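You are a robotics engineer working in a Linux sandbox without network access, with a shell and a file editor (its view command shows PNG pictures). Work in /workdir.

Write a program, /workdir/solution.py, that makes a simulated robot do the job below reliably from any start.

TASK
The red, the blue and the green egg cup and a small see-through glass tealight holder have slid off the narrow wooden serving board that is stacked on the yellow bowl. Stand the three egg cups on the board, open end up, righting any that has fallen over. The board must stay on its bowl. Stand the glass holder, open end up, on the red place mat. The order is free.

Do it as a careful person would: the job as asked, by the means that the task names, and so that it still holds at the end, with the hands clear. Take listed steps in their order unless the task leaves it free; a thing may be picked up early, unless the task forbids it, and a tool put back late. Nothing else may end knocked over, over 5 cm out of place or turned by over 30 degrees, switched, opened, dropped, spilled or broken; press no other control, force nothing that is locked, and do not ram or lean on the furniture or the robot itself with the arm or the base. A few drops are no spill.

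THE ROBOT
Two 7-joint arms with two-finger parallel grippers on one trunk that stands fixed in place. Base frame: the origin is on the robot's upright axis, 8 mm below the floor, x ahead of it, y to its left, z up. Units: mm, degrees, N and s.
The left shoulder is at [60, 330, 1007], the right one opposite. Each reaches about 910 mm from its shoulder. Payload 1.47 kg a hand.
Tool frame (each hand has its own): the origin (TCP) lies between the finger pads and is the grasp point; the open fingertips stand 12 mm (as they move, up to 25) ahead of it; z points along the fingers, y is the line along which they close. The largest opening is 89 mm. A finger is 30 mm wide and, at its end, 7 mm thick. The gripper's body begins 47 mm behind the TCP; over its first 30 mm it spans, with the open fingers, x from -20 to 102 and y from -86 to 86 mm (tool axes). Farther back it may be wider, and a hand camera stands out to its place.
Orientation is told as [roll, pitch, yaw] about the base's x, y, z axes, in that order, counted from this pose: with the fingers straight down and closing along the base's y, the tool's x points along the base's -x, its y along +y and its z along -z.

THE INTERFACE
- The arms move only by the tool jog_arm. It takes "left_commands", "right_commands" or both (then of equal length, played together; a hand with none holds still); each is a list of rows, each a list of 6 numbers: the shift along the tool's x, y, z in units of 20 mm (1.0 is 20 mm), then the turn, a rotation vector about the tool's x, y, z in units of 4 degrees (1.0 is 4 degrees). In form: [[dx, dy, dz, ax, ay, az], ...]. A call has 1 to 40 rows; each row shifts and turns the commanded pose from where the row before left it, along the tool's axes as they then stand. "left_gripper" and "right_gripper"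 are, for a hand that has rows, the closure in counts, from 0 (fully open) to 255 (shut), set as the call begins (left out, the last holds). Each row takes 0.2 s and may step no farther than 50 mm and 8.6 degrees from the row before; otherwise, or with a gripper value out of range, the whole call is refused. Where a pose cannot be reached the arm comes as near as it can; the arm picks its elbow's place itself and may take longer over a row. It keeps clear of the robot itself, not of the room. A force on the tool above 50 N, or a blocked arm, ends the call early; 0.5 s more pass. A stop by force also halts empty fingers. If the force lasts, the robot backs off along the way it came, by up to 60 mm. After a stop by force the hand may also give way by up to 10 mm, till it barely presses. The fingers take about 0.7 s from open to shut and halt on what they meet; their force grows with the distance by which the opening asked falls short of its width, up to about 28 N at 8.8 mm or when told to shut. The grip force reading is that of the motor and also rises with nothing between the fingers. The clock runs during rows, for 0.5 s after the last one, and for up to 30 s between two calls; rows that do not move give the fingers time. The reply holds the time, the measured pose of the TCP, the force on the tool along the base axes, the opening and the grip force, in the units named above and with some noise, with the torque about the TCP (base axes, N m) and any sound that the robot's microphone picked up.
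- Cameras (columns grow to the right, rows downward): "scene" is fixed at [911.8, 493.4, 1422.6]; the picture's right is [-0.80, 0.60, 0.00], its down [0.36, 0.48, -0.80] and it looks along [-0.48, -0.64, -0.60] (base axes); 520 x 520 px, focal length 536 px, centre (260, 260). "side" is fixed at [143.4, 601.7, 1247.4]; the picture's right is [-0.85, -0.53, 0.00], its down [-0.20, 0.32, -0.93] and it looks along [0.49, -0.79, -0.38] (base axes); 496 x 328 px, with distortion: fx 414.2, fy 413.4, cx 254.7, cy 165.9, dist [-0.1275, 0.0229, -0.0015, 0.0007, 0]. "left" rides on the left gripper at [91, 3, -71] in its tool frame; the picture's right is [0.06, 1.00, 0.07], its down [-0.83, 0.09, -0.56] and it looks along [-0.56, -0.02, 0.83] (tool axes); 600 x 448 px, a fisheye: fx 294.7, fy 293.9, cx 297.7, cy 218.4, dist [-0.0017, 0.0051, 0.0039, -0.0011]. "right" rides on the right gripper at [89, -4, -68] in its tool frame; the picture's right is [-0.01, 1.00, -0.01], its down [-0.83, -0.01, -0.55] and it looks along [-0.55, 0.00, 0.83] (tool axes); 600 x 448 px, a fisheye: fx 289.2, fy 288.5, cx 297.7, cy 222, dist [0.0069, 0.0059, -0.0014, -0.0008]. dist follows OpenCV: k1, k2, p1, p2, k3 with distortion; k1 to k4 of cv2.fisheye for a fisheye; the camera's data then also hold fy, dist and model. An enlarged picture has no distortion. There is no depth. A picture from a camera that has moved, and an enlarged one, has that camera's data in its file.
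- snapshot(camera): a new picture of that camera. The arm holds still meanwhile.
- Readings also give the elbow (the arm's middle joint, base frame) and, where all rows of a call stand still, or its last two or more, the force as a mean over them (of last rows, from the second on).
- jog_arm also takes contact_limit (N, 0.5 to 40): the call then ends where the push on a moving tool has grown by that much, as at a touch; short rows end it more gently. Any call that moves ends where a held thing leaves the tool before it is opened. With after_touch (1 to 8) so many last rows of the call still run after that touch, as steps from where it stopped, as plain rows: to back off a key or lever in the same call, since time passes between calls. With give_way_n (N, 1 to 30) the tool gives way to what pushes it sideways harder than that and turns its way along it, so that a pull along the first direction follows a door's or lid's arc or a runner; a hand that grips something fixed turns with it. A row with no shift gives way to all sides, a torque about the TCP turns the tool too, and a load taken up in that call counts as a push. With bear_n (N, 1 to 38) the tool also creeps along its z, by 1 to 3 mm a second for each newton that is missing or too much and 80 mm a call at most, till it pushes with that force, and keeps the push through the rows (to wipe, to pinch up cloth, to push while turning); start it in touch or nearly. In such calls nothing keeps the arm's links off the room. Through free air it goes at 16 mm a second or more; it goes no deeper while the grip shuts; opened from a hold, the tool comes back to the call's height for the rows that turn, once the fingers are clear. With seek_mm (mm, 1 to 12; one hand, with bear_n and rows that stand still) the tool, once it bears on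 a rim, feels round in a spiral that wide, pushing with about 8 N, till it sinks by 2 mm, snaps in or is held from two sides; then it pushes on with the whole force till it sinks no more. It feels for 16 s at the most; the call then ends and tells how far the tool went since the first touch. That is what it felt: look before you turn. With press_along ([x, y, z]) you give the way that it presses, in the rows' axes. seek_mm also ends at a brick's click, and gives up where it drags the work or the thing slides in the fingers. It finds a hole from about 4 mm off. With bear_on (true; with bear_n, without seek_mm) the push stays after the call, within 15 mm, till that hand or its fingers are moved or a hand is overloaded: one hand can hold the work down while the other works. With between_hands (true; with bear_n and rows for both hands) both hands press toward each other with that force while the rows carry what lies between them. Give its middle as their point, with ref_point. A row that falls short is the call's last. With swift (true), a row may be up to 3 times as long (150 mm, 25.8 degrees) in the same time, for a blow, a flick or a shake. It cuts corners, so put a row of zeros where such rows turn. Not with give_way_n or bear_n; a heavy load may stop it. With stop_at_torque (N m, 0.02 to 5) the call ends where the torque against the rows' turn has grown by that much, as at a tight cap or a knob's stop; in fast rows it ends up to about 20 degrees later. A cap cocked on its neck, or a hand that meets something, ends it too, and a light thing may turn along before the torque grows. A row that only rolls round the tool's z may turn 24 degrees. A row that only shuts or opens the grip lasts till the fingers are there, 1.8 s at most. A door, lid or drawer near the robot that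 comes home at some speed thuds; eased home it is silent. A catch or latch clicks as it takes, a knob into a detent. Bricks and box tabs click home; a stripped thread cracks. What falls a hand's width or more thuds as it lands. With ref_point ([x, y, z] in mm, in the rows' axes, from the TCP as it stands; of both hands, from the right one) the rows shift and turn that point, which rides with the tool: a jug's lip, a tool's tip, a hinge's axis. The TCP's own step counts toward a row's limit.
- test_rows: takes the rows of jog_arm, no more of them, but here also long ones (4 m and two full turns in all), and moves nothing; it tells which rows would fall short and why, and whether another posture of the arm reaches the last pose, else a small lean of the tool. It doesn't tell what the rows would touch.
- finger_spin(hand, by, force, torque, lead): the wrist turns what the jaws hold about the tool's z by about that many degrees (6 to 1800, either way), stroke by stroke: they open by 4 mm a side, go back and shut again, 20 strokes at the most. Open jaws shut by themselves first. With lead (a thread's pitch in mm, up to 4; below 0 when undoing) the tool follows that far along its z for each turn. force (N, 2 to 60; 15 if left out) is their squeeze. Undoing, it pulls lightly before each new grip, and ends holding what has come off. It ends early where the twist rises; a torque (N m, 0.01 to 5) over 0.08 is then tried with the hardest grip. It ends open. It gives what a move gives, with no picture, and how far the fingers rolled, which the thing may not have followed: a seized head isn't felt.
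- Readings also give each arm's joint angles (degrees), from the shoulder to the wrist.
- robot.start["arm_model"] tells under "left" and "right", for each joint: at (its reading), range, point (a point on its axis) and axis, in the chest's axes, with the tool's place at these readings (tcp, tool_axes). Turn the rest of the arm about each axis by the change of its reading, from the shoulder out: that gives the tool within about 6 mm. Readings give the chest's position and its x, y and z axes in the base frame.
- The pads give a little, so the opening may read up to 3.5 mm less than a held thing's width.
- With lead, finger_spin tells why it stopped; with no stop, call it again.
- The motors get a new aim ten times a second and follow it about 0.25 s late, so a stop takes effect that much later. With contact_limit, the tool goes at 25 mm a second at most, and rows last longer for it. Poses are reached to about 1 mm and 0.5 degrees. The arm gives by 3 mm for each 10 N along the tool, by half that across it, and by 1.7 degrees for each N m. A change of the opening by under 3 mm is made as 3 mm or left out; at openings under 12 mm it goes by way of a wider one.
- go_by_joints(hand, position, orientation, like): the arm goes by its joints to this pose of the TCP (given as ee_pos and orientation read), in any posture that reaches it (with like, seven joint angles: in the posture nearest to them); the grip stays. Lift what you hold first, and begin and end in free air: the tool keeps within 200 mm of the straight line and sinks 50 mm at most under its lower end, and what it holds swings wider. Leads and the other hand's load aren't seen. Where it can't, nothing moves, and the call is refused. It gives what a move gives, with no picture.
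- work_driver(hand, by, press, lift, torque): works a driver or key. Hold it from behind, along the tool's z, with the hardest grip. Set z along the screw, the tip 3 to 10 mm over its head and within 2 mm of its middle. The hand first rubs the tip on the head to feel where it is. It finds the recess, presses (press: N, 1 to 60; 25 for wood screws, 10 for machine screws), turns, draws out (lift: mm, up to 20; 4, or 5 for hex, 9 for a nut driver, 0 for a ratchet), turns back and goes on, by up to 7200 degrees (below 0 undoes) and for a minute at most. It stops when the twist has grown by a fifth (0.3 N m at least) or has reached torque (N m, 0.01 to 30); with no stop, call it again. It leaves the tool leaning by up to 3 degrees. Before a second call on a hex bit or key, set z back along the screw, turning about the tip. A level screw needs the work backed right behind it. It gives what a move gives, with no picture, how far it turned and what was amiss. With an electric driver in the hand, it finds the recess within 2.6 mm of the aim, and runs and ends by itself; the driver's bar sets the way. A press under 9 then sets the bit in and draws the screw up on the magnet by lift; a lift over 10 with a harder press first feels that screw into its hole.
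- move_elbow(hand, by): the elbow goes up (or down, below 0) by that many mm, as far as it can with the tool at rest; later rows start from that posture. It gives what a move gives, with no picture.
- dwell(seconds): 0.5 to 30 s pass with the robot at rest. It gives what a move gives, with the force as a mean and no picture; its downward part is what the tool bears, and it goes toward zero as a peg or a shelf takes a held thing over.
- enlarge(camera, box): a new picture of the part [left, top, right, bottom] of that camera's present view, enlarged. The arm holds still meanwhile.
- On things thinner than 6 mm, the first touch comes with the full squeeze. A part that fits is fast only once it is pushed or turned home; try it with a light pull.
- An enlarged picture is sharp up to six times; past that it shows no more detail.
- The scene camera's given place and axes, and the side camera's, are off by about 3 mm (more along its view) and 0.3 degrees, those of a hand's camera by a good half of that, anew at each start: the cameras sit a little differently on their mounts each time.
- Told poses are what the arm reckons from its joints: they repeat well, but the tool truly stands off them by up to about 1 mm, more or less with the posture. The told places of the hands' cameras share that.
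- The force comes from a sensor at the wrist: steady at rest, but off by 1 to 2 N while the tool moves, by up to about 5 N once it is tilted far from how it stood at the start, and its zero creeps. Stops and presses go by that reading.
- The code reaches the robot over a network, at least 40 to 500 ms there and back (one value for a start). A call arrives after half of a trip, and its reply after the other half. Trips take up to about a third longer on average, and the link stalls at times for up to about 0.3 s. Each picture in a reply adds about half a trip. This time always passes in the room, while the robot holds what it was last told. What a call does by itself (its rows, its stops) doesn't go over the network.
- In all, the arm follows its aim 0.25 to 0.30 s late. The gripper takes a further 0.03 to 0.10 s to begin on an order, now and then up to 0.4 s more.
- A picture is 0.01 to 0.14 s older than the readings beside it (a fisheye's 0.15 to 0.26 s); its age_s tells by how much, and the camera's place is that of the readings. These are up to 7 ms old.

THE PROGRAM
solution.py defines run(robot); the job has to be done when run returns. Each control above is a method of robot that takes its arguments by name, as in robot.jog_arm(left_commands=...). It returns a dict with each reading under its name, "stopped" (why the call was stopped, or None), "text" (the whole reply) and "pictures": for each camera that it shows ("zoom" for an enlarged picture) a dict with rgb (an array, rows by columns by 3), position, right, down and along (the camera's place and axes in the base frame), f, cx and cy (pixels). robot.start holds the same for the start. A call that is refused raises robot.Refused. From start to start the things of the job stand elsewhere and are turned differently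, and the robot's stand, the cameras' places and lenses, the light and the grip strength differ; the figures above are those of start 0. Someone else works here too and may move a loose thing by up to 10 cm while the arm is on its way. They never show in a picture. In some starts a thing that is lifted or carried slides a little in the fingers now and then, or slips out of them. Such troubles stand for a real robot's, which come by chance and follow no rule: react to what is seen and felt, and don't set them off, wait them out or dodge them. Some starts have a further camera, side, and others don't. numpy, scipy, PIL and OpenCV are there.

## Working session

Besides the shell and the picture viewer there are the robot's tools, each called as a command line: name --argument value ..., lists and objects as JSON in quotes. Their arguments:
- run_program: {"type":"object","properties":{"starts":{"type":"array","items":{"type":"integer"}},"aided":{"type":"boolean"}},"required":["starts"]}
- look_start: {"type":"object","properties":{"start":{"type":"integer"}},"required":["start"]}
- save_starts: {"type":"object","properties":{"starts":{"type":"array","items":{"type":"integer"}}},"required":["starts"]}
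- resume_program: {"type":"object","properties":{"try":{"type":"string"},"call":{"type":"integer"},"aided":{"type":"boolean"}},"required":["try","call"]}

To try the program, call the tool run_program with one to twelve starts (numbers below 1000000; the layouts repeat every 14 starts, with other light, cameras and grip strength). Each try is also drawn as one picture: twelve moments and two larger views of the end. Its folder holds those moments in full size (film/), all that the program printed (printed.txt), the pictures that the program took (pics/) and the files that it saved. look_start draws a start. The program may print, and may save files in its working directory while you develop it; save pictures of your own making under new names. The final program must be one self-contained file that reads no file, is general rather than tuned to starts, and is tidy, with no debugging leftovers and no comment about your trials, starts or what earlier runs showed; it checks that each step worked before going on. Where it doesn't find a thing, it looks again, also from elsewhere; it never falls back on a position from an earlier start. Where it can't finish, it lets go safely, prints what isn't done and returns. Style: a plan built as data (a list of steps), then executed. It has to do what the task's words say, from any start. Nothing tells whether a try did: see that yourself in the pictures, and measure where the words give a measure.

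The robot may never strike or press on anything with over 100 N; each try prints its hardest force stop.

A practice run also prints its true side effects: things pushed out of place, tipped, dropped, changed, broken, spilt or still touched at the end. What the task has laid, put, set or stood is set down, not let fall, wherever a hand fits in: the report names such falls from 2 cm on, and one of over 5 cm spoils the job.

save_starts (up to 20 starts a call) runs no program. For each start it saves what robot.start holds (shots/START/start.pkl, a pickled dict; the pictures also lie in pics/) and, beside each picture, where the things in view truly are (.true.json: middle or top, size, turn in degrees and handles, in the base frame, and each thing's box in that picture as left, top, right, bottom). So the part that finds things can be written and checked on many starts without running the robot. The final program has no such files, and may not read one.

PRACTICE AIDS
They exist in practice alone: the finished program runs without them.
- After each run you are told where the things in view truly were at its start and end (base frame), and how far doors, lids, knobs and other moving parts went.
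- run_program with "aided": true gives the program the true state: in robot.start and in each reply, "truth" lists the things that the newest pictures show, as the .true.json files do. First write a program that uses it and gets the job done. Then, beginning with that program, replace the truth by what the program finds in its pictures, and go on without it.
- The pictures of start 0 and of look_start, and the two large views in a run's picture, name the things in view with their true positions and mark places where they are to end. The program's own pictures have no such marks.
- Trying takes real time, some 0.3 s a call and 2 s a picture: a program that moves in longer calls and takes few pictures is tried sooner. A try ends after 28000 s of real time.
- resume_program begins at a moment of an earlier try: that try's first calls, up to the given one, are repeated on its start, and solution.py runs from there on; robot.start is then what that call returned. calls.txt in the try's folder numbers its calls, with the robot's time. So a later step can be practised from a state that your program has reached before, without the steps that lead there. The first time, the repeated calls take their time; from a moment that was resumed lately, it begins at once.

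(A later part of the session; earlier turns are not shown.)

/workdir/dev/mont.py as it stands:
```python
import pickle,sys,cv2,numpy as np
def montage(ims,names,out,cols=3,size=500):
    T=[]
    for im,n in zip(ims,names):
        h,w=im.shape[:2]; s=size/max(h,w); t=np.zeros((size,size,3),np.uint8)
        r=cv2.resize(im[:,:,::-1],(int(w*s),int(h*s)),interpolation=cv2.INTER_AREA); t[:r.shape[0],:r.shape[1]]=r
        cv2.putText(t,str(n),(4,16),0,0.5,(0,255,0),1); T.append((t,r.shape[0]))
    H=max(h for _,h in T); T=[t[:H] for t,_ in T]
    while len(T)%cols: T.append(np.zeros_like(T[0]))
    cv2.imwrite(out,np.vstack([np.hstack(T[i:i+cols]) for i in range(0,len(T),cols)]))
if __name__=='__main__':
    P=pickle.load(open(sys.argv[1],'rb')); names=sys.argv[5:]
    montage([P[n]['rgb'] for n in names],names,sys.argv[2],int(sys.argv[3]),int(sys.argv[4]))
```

View /workdir/view/a.png

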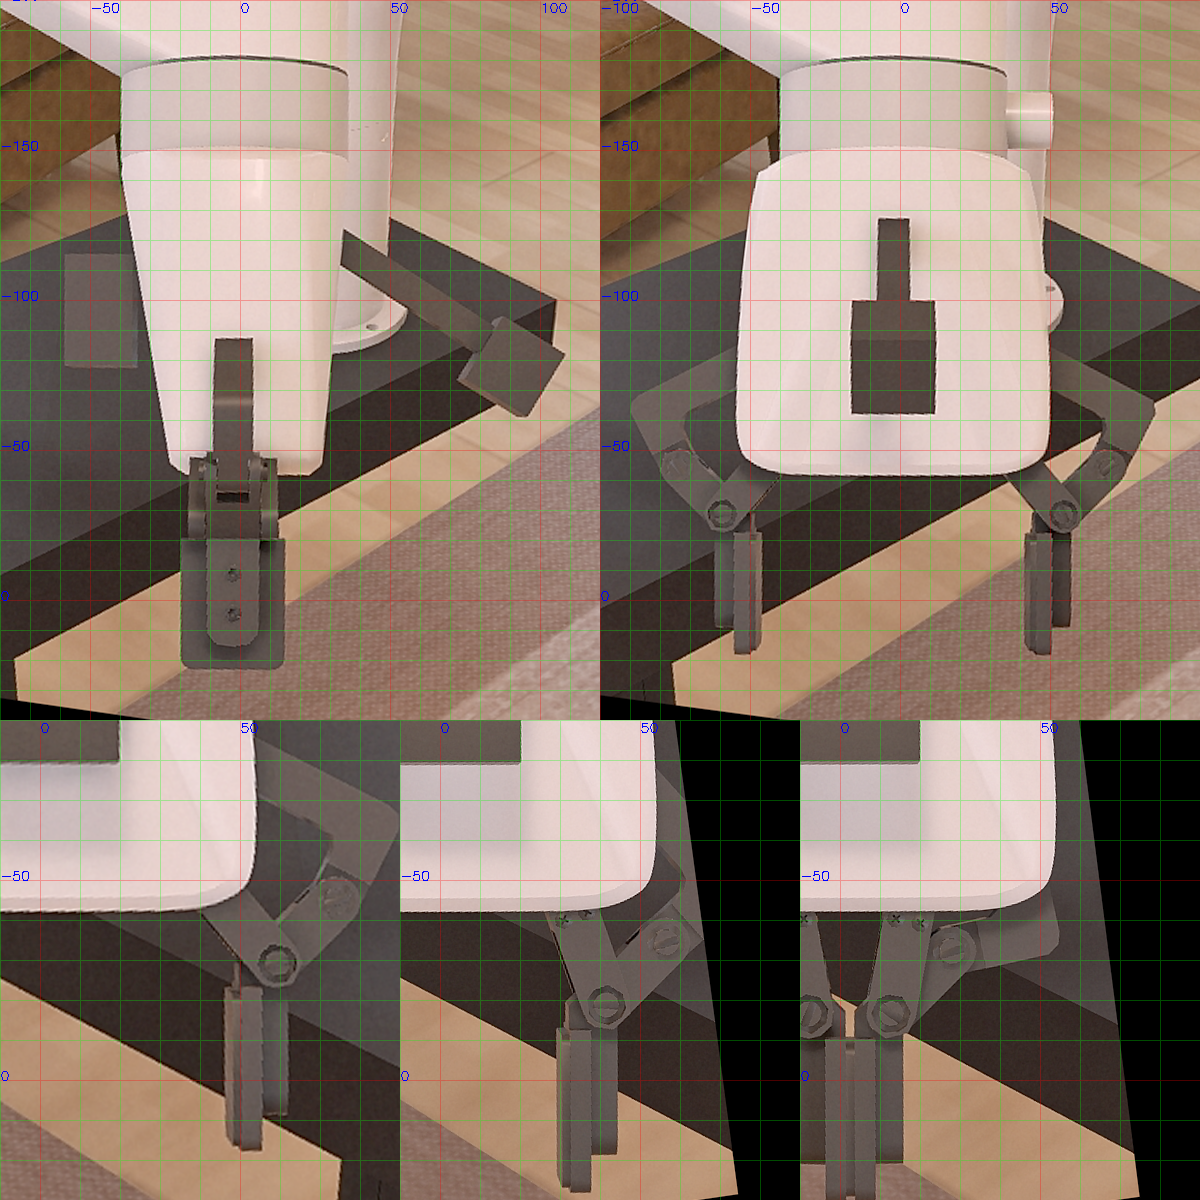

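```bash
mkdir -p /workdir/src && cd /workdir
cat > src/10_geometry.py <<'E'
"""Stand three egg cups on the serving board and the glass holder on the place mat.

Lengths are in mm and angles in radians, in the robot's base frame, unless a name says otherwise.
"""
import itertools
import math
from collections import namedtuple
from dataclasses import dataclass, field, replace
from functools import lru_cache

import cv2
import numpy as np
from scipy import ndimage, optimize
from scipy.spatial.transform import Rotation

# ---------------------------------------------------------------- geometry

UP = np.array([0.0, 0.0, 1.0])
DEG = math.pi / 180
HANDS = ("left", "right")


class Pose(namedtuple("Pose", "p R")):
    """A tool pose: the place of the TCP and the tool's axes as columns."""

    def shifted(self, offset):
        return Pose(self.p + offset, self.R)

    def to_base(self, points):
        return points @ self.R.T + self.p

    def to_tool(self, points):
        return (points - self.p) @ self.R


def norm(v):
    return np.linalg.norm(v, axis=-1)


def unit(v):
    v = np.asarray(v, float)
    return v / (norm(v)[..., None] + 1e-12)


def wrap(angle):
    return (angle + math.pi) % (2 * math.pi) - math.pi


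def level(heading):
    """The horizontal unit vector with this heading."""
    return np.array([math.cos(heading), math.sin(heading), 0.0])


def heading_of(v):
    return math.atan2(v[1], v[0])


def angle_between(a, b):
    return math.acos(np.clip(unit(a) @ unit(b), -1, 1))


def rotation(vector):
    return cv2.Rodrigues(np.asarray(vector, float))[0]


def swing(a, b):
    """The smallest rotation vector that turns direction a into b."""
    axis = np.cross(a, b)
    if norm(axis) < 1e-9:
        axis = np.cross(a, np.roll(a, 1) + (0.3, 0.5, 0.0))
    return unit(axis) * angle_between(a, b)


def tool_axes(lean, heading):
    """Fingers down with the camera toward heading, then leant by a horizontal rotation vector."""
    return rotation(lean) @ rotation(UP * heading) @ np.diag([1.0, -1.0, -1.0])


def lean_and_heading(axes):
    lean = swing(-UP, axes[:, 2])
    return lean, heading_of(rotation(-lean) @ axes[:, 0])


def circle(radius, height=0.0, count=24):
    t = np.arange(count) * 2 * math.pi / count
    return np.stack([radius * np.cos(t), radius * np.sin(t), np.full(count, height)], 1)


# ---------------------------------------------------------------- the hand's shape

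FULL_OPENING = 88.8
PAD_HALF_WIDTH = 15.0
PAD_LENGTH = 39.0
TOOL_LENGTH = 247.0
WRIST_OFFSET = 76.0
WRIST_REACH = 632.0
MAX_SPIN = 140 * DEG


def fingertip(opening):
    """How far the fingertips stand ahead of the TCP; they swing forward as they close."""
    return math.sqrt(55.0 ** 2 - (opening / 2 - 9) ** 2) - 30


def block(xs, ys, zs):
    return np.array(list(itertools.product(xs, ys, zs)), float)


def prism(outline, half_width):
    """Corners, ordered like block's, of a four-sided outline in the tool's x-z plane."""
    a, b, c, d = outline
    return np.array([(x, y, z) for pair in ((a, b), (d, c))
                     for y in (-half_width, half_width) for x, z in pair], float)


def hand_parts(opening):
    """The hand as six-faced convex parts in the tool frame: (fingers, body)."""
    half, tip = opening / 2, fingertip(opening)
    finger = [block((-PAD_HALF_WIDTH, PAD_HALF_WIDTH), (half, half + 7.5), (tip - PAD_LENGTH, tip)),
              block((-8, 8), (half + 7, half + 13), (tip - PAD_LENGTH, tip - 8))]
    links = [block((-15, 15), (half + 1, half + 18), (tip - 62, tip - PAD_LENGTH)),
             block((-7, 7), (half + 15, half + 33), (tip - 70, tip - 50)),
             block((-7, 7), (half + 25, max(half + 42, 53)), (-88, tip - 62))]
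    body = [prism(((-21, -47), (-37, -150), (38, -150), (30, -47)), 52),
            block((-56, -32), (-17, 17), (-119, -82)),
            prism(((73, -77), (87, -101), (113, -86), (99, -63)), 17),
            prism(((33, -117), (38, -127), (84, -97), (78, -88)), 7),
            block((-39, 39), (-42, 48), (-290, -150))]
    mirror = np.array([1, -1, 1])
    return (finger + [part * mirror for part in finger],
            links + [part * mirror for part in links] + body)


def surface_points(corners, spacing):
    c = corners.reshape(2, 2, 2, 3)
    ticks = [np.linspace(0, 1, int(norm(edge - c[0, 0, 0]) / spacing) + 2)
             for edge in (c[1, 0, 0], c[0, 1, 0], c[0, 0, 1])]
    t = np.array(list(itertools.product(*ticks)))
    t = t[((t == 0) | (t == 1)).any(1)]
    w = np.stack([1 - t, t], 2)
    return np.einsum("ni,nj,nk,ijkd->nd", w[:, 0], w[:, 1], w[:, 2], c)


@lru_cache(maxsize=None)
def hand_points(opening):
    """Points on the hand's surface at a whole-millimetre opening: (fingers, body)."""
    fingers, body = hand_parts(opening)
    return (np.vstack([surface_points(part, 7) for part in fingers]),
            np.vstack([surface_points(part, 12 if part[:, 2].max() > -140 else 25) for part in body]))


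E
cat > src/20_view.py <<'E'
# ---------------------------------------------------------------- pictures

class View:
    """A hand camera's picture, with its lens model and the part that the hand itself hides."""

    def __init__(self, picture, pose, opening):
        self.rgb = np.ascontiguousarray(picture["rgb"])
        self.position = np.array(picture["position"], float)
        self.axes = np.array([picture[k] for k in ("right", "down", "along")], float).T
        self.focal = np.array([picture["f"], picture.get("fy", picture["f"])], float)
        self.centre = np.array([picture["cx"], picture["cy"]], float) - 0.5
        self.fisheye = np.array(picture["dist"]) if picture.get("model") == "fisheye" else None
        self.shape = self.rgb.shape[:2]
        fingers, body = hand_parts(opening)
        outlines = [pose.to_base(surface_points(part, 12)) for part in fingers + body[:7]]
        rim = 2 * int(self.focal[0] * 0.025) + 1
        self.clear = cv2.dilate(self.cover(outlines), np.ones((rim, rim), np.uint8)) == 0

    def _stretch(self, angle):
        return 1 + sum(k * angle ** (2 * i + 2) for i, k in enumerate(self.fisheye))

    def project(self, points):
        q = (points - self.position) @ self.axes
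        if self.fisheye is None:
            scale = 1 / np.maximum(q[..., 2], 1.0)
        else:
            r = np.hypot(q[..., 0], q[..., 1]) + 1e-9
            angle = np.minimum(np.arctan2(r, q[..., 2]), 1.6)
            scale = angle * self._stretch(angle) / r
        return q[..., :2] * scale[..., None] * self.focal + self.centre

    def rays(self, pixels):
        q = (np.asarray(pixels, float) - self.centre) / self.focal
        r = norm(q)[..., None] + 1e-9
        if self.fisheye is None:
            angle = np.arctan(r)
        else:
            angle = r
            for _ in range(4):
                angle = r / self._stretch(angle)
        return np.concatenate([q / r * np.sin(angle), np.cos(angle)], -1) @ self.axes.T

    def on_plane(self, pixels, height):
        rays = self.rays(pixels)
        return self.position + rays * (height - self.position[2]) / np.minimum(rays[..., 2:], -1e-3)

    def cover(self, bodies):
        """A mask of what these convex bodies, each given by points, cover in the picture."""
        mask = np.zeros(self.shape, np.uint8)
        for points in bodies:
            pixels = np.clip(self.project(points), -8000, 8000) * 16
            cv2.fillConvexPoly(mask, cv2.convexHull(pixels.round().astype(np.int32)), 1, shift=4)
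        return mask

    def sample(self, image, points):
        """An image of this view read at a 2-D array of places, and where they are in sight."""
        pixels = self.project(points).astype(np.float32)
        seen = cv2.remap(self.clear.astype(np.uint8), pixels, None, cv2.INTER_NEAREST) > 0
        seen &= unit(points - self.position) @ self.axes[:, 2] > math.cos(57 * DEG)
        return cv2.remap(image, pixels, None, cv2.INTER_LINEAR, borderMode=cv2.BORDER_REPLICATE), seen


E
cat > src/50_arm.py <<'E'
# ---------------------------------------------------------------- the arms

class Setback(Exception):
    """A step did not work out; the robot has to look again and plan anew."""


class Arm:
    """One arm with its gripper and camera."""

    def __init__(self, robot, hand):
        self.robot, self.hand, self.reading = robot, hand, robot.start
        self.shoulder = np.add(robot.start["chest position"], robot.start["arm_model"][hand]["point"][0])
        self.side = 1 if hand == "left" else -1
        self.first_view = self.snapshot()
        self.camera = Pose(self.pose.to_tool(self.first_view.position), self.pose.R.T @ self.first_view.axes)

    @property
    def pose(self):
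        turn = Rotation.from_euler("xyz", self.reading[self.hand + "_orientation"], degrees=True)
        return Pose(np.array(self.reading[self.hand + "_ee_pos"], float),
                    turn.as_matrix() @ np.diag([-1.0, 1.0, -1.0]))

    @property
    def opening(self):
        return self.reading[self.hand + "_gripper_width"]

    def bearing(self, point):
        return heading_of(point - self.shoulder)

    def posture(self, pose):
        """Where the wrist is at this pose, and how far the tool is spun from the middle of its range."""
        lean, heading = lean_and_heading(pose.R)
        flange = pose.p - TOOL_LENGTH * pose.R[:, 2]
        bearing = self.bearing(flange)
        return flange - WRIST_OFFSET * rotation(lean) @ level(bearing), wrap(heading - bearing)

    def strain(self, pose):
        """A cost that is zero at easy poses and infinite at those out of reach."""
        wrist, spin = self.posture(pose)
        stretch, spread = norm(wrist - self.shoulder), norm((wrist - self.shoulder)[:2])
        if stretch > WRIST_REACH or spread < 170 or abs(spin) > MAX_SPIN:
            return math.inf
        return (max(0.0, stretch - WRIST_REACH + 40) / 40 + max(0.0, 250 - spread) / 60
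                + (spin / MAX_SPIN) ** 4)

    def between(self, start, end, step, turn):
        """Poses along a straight move, turning the way that stays inside the wrist's range."""
        leans, headings = zip(lean_and_heading(start.R), lean_and_heading(end.R))
        spin = self.posture(end)[1] - self.posture(start)[1]
        sweep = spin + wrap(headings[1] - headings[0] - spin)
        if abs(wrap(sweep)) < 20 * DEG:
            sweep = wrap(sweep)
        count = math.ceil(max(norm(end.p - start.p) / step, (abs(sweep) + norm(leans[1] - leans[0])) / turn, 1))
        return [Pose(start.p + t * (end.p - start.p),
                     tool_axes(leans[0] + t * (leans[1] - leans[0]), headings[0] + t * sweep))
                for t in np.arange(1, count + 1) / count]

    def trace(self, waypoints, step, turn):
        return [pose for a, b in zip(waypoints, waypoints[1:]) for pose in self.between(a, b, step, turn)]

    def rows(self, waypoints, step, turn):
        poses = [self.pose] + self.trace([self.pose] + list(waypoints), step, turn)
        return [[*(a.to_tool(b.p) / 20).tolist(),
                 *(Rotation.from_matrix(a.R.T @ b.R).as_rotvec(degrees=True) / 4).tolist()]
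                for a, b in zip(poses, poses[1:])]

    def can_follow(self, waypoints):
        for coarse in (1, 1.5, 2.5):
            rows = self.rows(waypoints, 70 * coarse, 20 * DEG * coarse)
            if len(rows) <= 40:
                break
        try:
            reply = self.robot.test_rows(**{self.hand + "_commands": rows})
        except self.robot.Refused:
            return False
        return "fall short" not in reply["text"]

    def jog(self, rows, **options):
        """Play rows; returns why they were stopped, or None."""
        for first in range(0, len(rows), 40):
            self.reading = self.robot.jog_arm(**{self.hand + "_commands": rows[first:first + 40]}, **options)
            if self.reading["stopped"]:
                return self.reading["stopped"]
        return None

    def move(self, waypoints, step=35.0, **options):
        stopped = self.jog(self.rows(waypoints, step, 8.4 * DEG) + [[0.0] * 6] * 2, **options)
        if stopped:
            raise Setback(f"the {self.hand} arm was stopped: {stopped}")
        if norm(self.pose.p - waypoints[-1].p) > 6:
            raise Setback(f"the {self.hand} arm fell short")

    def aim(self, eye, target, roll=0.0):
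        """The tool pose that puts the camera at eye, looking at target."""
        along = unit(target - eye)
        axes = tool_axes(np.zeros(3), self.bearing(eye) + roll)
        axes = rotation(swing(axes @ self.camera.R[:, 2], -UP)) @ axes
        axes = rotation(swing(-UP, along)) @ axes
        return Pose(eye - axes @ self.camera.p, axes)

    def snapshot(self):
        self.reading = self.robot.snapshot(camera=self.hand)
        return View(self.reading["pictures"][self.hand], self.pose, self.opening)


E
cat > dev/collect.py <<'E'
import pickle
def run(robot):
    arms={h:Arm(robot,h) for h in HANDS}
    out={'views':[],'zooms':[],'truth':{}}
    def note(r):
        for t in r.get('truth',[]): out['truth'][(t['name'],tuple(t['centre']))]=t
    def keep(a):
        note(a.reading); out['views'].append((a.hand,a.reading['pictures'][a.hand],tuple(a.pose),a.opening))
    note(robot.start)
    for a in arms.values(): keep(a)
    for h in ('right','left'):
        a=arms[h]
        for eye,tg in [((480,170,1190),(520,150,750)),((740,140,1180),(680,120,750)),((760,440,1180),(660,330,750)),((480,540,1180),(520,400,750))]:
            m=np.array([1,a.side,1.]); pose=a.aim(eye*m,tg*m)
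            ok=a.can_follow([pose])
            try: a.move([pose],step=45)
            except Setback as e: print(e)
            v=a.snapshot(); keep(a)
            if robot.start['left_ee_pos'][0]==375.7: print(h,np.round(pose.p),ok,round(a.strain(pose),2),np.round(np.degrees(a.posture(pose)[1])),a.reading[h+'_joint angles'],a.reading[h+'_elbow'])
            for (n,c),t in list(out['truth'].items()):
                if (n=='egg cup' and h=='left') or (n=='tealight holder' and h=='right' and eye[1]<500):
                    c=np.array(c); px=v.project(c); r=v.focal[0]*60/norm(c-v.position)
                    if not (r<px[0]<600-r and r<px[1]<448-r): continue
                    z=robot.enlarge(camera=h,box=[int(px[0]-r),int(px[1]-r),int(px[0]+r),int(px[1]+r)])
                    out['zooms'].append((n,tuple(c),z['pictures']['zoom'],tuple(a.pose),a.opening))
    pickle.dump(out,open('survey.pkl','wb'))
E
cat src/*.py dev/collect.py > solution.py; df -h /workdir | tail -1
```

```text
/dev/vda        252G  1.5G   80G   2% /
```

run_program --starts '[0,12]' --aided true

```text
start 0: the program crashed; ended at 0 s after 1 calls; force stops 0; side effects: votive lies mostly off the cloth; picture: runs/004_start0/film.png
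truly, at the start (base frame, mm): egg cup middle [666.0, 156.0, 778.0], turned 135.0 degrees; serving board middle [643.0, -43.0, 841.0], turned 101.0 degrees; egg cup middle [552.0, 132.0, 778.0], turned 146.0 degrees; egg cup middle [724.0, 39.0, 777.0], turned 51.0 degrees; tealight holder middle [536.0, -168.0, 787.0], turned -99.0 degrees; place mat middle [658.0, -461.0, 759.0], its own corners [[495.0, -235.0, 759.0], [488.0, -682.0, 759.0], [821.0, -687.0, 759.0], [828.0, -240.0, 759.0]], 100% lying open
truly, at the end (base frame, mm): egg cup middle [666.0, 156.0, 778.0], turned 135.0 degrees; serving board middle [643.0, -43.0, 841.0], turned 101.0 degrees; egg cup middle [552.0, 132.0, 778.0], turned 146.0 degrees; egg cup middle [724.0, 39.0, 777.0], turned 51.0 degrees; tealight holder middle [536.0, -168.0, 787.0], turned -99.0 degrees; place mat middle [658.0, -461.0, 759.0], its own corners [[495.0, -235.0, 759.0], [488.0, -682.0, 759.0], [821.0, -687.0, 759.0], [828.0, -240.0, 759.0]], 100% lying open
Traceback (most recent call last):
  File "solution.py", line 321, in run
    arms={h:Arm(robot,h) for h in HANDS}
            ~~~^^^^^^^^^
  File "solution.py", line 227, in __init__
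    self.first_view = self.snapshot()
                      ~~~~~~~~~~~~~^^
  File "solution.py", line 316, in snapshot
    return View(self.reading["pictures"][self.hand], self.pose, self.opening)
                                                     ^^^^^^^^^
  File "solution.py", line 232, in pose
    turn = Rotation.from_euler("xyz", self.reading[self.hand + "_orientation"], degrees=True)
                                      ~~~~~~~~~~~~^^^^^^^^^^^^^^^^^^^^^^^^^^^^
KeyError: 'left_orientation'

start 12: the program crashed; ended at 0 s after 1 calls; force stops 0; side effects: votive lies mostly off the cloth; picture: runs/004_start12/film.png
truly, at the start (base frame, mm): egg cup middle [603.0, 423.0, 778.0], turned 136.0 degrees; serving board middle [601.0, -28.0, 841.0], turned -100.0 degrees; egg cup middle [484.0, 247.0, 778.0], turned 31.0 degrees; egg cup middle [618.0, 69.0, 778.0], turned 77.0 degrees; tealight holder middle [457.0, -41.0, 786.0], turned 168.0 degrees; place mat middle [623.0, -436.0, 758.0], its own corners [[447.0, -220.0, 758.0], [467.0, -667.0, 758.0], [800.0, -651.0, 758.0], [780.0, -205.0, 758.0]], 100% lying open; enamel bowl middle [596.0, -31.0, 797.0], turned -99.0 degrees
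truly, at the end (base frame, mm): egg cup middle [603.0, 423.0, 778.0], turned 136.0 degrees; serving board middle [601.0, -28.0, 841.0], turned -100.0 degrees; egg cup middle [484.0, 247.0, 778.0], turned 31.0 degrees; egg cup middle [618.0, 69.0, 778.0], turned 77.0 degrees; tealight holder middle [457.0, -41.0, 786.0], turned 168.0 degrees; place mat middle [623.0, -436.0, 758.0], its own corners [[447.0, -220.0, 758.0], [467.0, -667.0, 758.0], [800.0, -651.0, 758.0], [780.0, -205.0, 758.0]], 100% lying open; enamel bowl middle [596.0, -31.0, 797.0], turned -99.0 degrees
Traceback (most recent call last):
  File "solution.py", line 321, in run
    arms={h:Arm(robot,h) for h in HANDS}
            ~~~^^^^^^^^^
  File "solution.py", line 227, in __init__
    self.first_view = self.snapshot()
                      ~~~~~~~~~~~~~^^
  File "solution.py", line 316, in snapshot
    return View(self.reading["pictures"][self.hand], self.pose, self.opening)
                                                     ^^^^^^^^^
  File "solution.py", line 232, in pose
    turn = Rotation.from_euler("xyz", self.reading[self.hand + "_orientation"], degrees=True)
                                      ~~~~~~~~~~~~^^^^^^^^^^^^^^^^^^^^^^^^^^^^
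KeyError: 'left_orientation'
```

```bash
cd /workdir && python3 - <<'E'
import re
s=open('src/50_arm.py').read()
s=s.replace('''        self.first_view = self.snapshot()
        self.camera = Pose(self.pose.to_tool(self.first_view.position), self.pose.R.T @ self.first_view.axes)
''','''        lens = camera_pose(robot.start["pictures"][hand])
        self.camera = Pose(self.pose.to_tool(lens.p), self.pose.R.T @ lens.R)
''')
s=s.replace('''        self.reading = self.robot.snapshot(camera=self.hand)
        return View(self.reading["pictures"][self.hand], self.pose, self.opening)
''','''        return View(self.robot.snapshot(camera=self.hand)["pictures"][self.hand], self.camera, self.opening)
''')
open('src/50_arm.py','w').write(s)
s=open('src/20_view.py').read()
s=s.replace('''class View:''','''def camera_pose(picture):
    return Pose(np.array(picture["position"], float),
                np.array([picture[k] for k in ("right", "down", "along")], float).T)


class View:''')
s=s.replace('def __init__(self, picture, pose, opening):','def __init__(self, picture, mount, opening):')
s=s.replace('''        self.position = np.array(picture["position"], float)
        self.axes = np.array([picture[k] for k in ("right", "down", "along")], float).T
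''','''        self.position, self.axes = camera_pose(picture)
        self.tool = Pose(self.position - self.axes @ mount.R.T @ mount.p, self.axes @ mount.R.T)
''')
s=s.replace('[pose.to_base(surface','[self.tool.to_base(surface')
open('src/20_view.py','w').write(s)
E
cat > dev/collect.py <<'E'
import pickle
def run(robot):
    arms={h:Arm(robot,h) for h in HANDS}
    out={'views':[],'zooms':[],'truth':{}}
    def note(r):
        for t in r.get('truth',[]): out['truth'][(t['name'],tuple(t['centre']))]=t
    def keep(a):
        r=robot.snapshot(camera=a.hand); note(r); out['views'].append((a.hand,r['pictures'][a.hand],tuple(a.camera),a.opening))
        return View(r['pictures'][a.hand],a.camera,a.opening)
    note(robot.start)
    for a in arms.values(): keep(a)
    for h in ('right','left'):
        a=arms[h]
        for eye,tg in [((480,170,1190),(520,150,750)),((740,140,1180),(680,120,750)),((760,440,1180),(660,330,750)),((480,540,1180),(520,400,750))]:
            m=np.array([1,a.side,1.]); pose=a.aim(eye*m,tg*m)
            ok=a.can_follow([pose])
            try: a.move([pose],step=45)
            except Setback as e: print(e)
            v=keep(a)
            if robot.start['left_ee_pos'][0]==375.7: print(h,np.round(pose.p),ok,round(a.strain(pose),2),np.round(np.degrees(a.posture(pose)[1])),a.reading[h+'_joint angles'],a.reading[h+'_elbow'])
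            for (n,c),t in list(out['truth'].items()):
                if (n=='egg cup' and h=='left') or (n=='tealight holder' and h=='right' and eye[1]<500):
                    c=np.array(c); px=v.project(c); r=v.focal[0]*60/norm(c-v.position)
                    if not (r<px[0]<600-r and r<px[1]<448-r): continue
                    try: z=robot.enlarge(camera=h,box=[int(px[0]-r),int(px[1]-r),int(px[0]+r),int(px[1]+r)])
                    except robot.Refused as e: print(px,e); continue
                    out['zooms'].append((n,tuple(c),z['pictures']['zoom'],tuple(a.camera),a.opening))
    pickle.dump(out,open('survey.pkl','wb'))
E
cat src/*.py dev/collect.py > solution.py
```

```text
(no output)
```

run_program --starts '[0]' --aided true

```text
start 0: the program ran to its end; ended at 28 s after 41 calls; force stops 0; side effects: votive lies mostly off the cloth; picture: runs/005_start0/film.png
truly, at the start (base frame, mm): egg cup middle [666.0, 156.0, 778.0], turned 135.0 degrees; serving board middle [643.0, -43.0, 841.0], turned 101.0 degrees; egg cup middle [552.0, 132.0, 778.0], turned 146.0 degrees; egg cup middle [724.0, 39.0, 777.0], turned 51.0 degrees; tealight holder middle [536.0, -168.0, 787.0], turned -99.0 degrees; place mat middle [658.0, -461.0, 759.0], its own corners [[495.0, -235.0, 759.0], [488.0, -682.0, 759.0], [821.0, -687.0, 759.0], [828.0, -240.0, 759.0]], 100% lying open
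truly, at the end (base frame, mm): egg cup middle [666.0, 156.0, 778.0], turned 135.0 degrees; serving board middle [643.0, -43.0, 841.0], turned 101.0 degrees; egg cup middle [552.0, 132.0, 778.0], turned 146.0 degrees; egg cup middle [724.0, 39.0, 777.0], turned 51.0 degrees; tealight holder middle [536.0, -168.0, 787.0], turned -99.0 degrees; place mat middle [658.0, -461.0, 759.0], its own corners [[495.0, -235.0, 759.0], [488.0, -682.0, 759.0], [821.0, -687.0, 759.0], [828.0, -240.0, 759.0]], 100% lying open
truly, parts that move: coffee mill crank turns from 0 (shut) to 360 (open) degrees: -0 at the start, -0 to -0 on the way, -0 at the end; coffee mill drawer slides from 0 (shut) to 85 (open) mm: 0 at the start, 0 to 0 on the way, 0 at the end; lighter button slides from 0 (shut) to 5 (open) mm: -0 at the start, -0 to -0 on the way, -0 at the end
right [ 457. -182. 1081.] True 0.68 1.0 [23.5, -38.0, -3.1, 148.1, -2.1, 30.6, 1.1] [-66.0, -388.1, 1270.1]
right [ 692. -149. 1080.] True 0.0 0.0 [22.6, 15.6, -9.3, 88.7, 9.5, 49.7, -4.1] [181.9, -288.0, 1275.1]
right [ 701. -414. 1089.] True 0.0 -1.0 [2.6, 20.1, -17.8, 78.4, 20.2, 65.3, -6.5] [208.0, -339.2, 1265.0]
right [ 455. -495. 1081.] True 0.18 2.0 [-3.0, -35.1, -22.1, 140.7, 3.7, 40.6, 4.8] [-69.1, -343.0, 1274.8]
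left [ 455.  177. 1076.] True 0.72 -1.0 [17.0, -38.4, 3.3, 149.4, 8.9, 29.4, -6.7] [-75.9, 368.1, 1269.0]
left [ 689.  144. 1075.] True 0.0 0.0 [14.1, 14.5, 0.9, 91.3, 7.4, 47.2, -2.9] [180.1, 299.0, 1277.9]
left [ 700.  408. 1085.] True 0.0 1.0 [-3.9, 18.3, -8.7, 81.1, 17.6, 62.8, -4.6] [200.0, 348.1, 1269.1]
left [ 457.  489. 1078.] True 0.24 -1.0 [-11.6, -33.8, -14.4, 141.6, 13.5, 40.4, -1.8] [-61.2, 318.0, 1279.0]
```

```bash
cd /workdir; python3 -c "
import sys,pickle; sys.path.insert(0,'dev')
from mont import montage
d=pickle.load(open('runs/005_start0/survey.pkl','rb'))
montage([v[1]['rgb'] for v in d['views'][2:]],range(8),'view/a.png',4,420)
"
```

```text
(no output)
```

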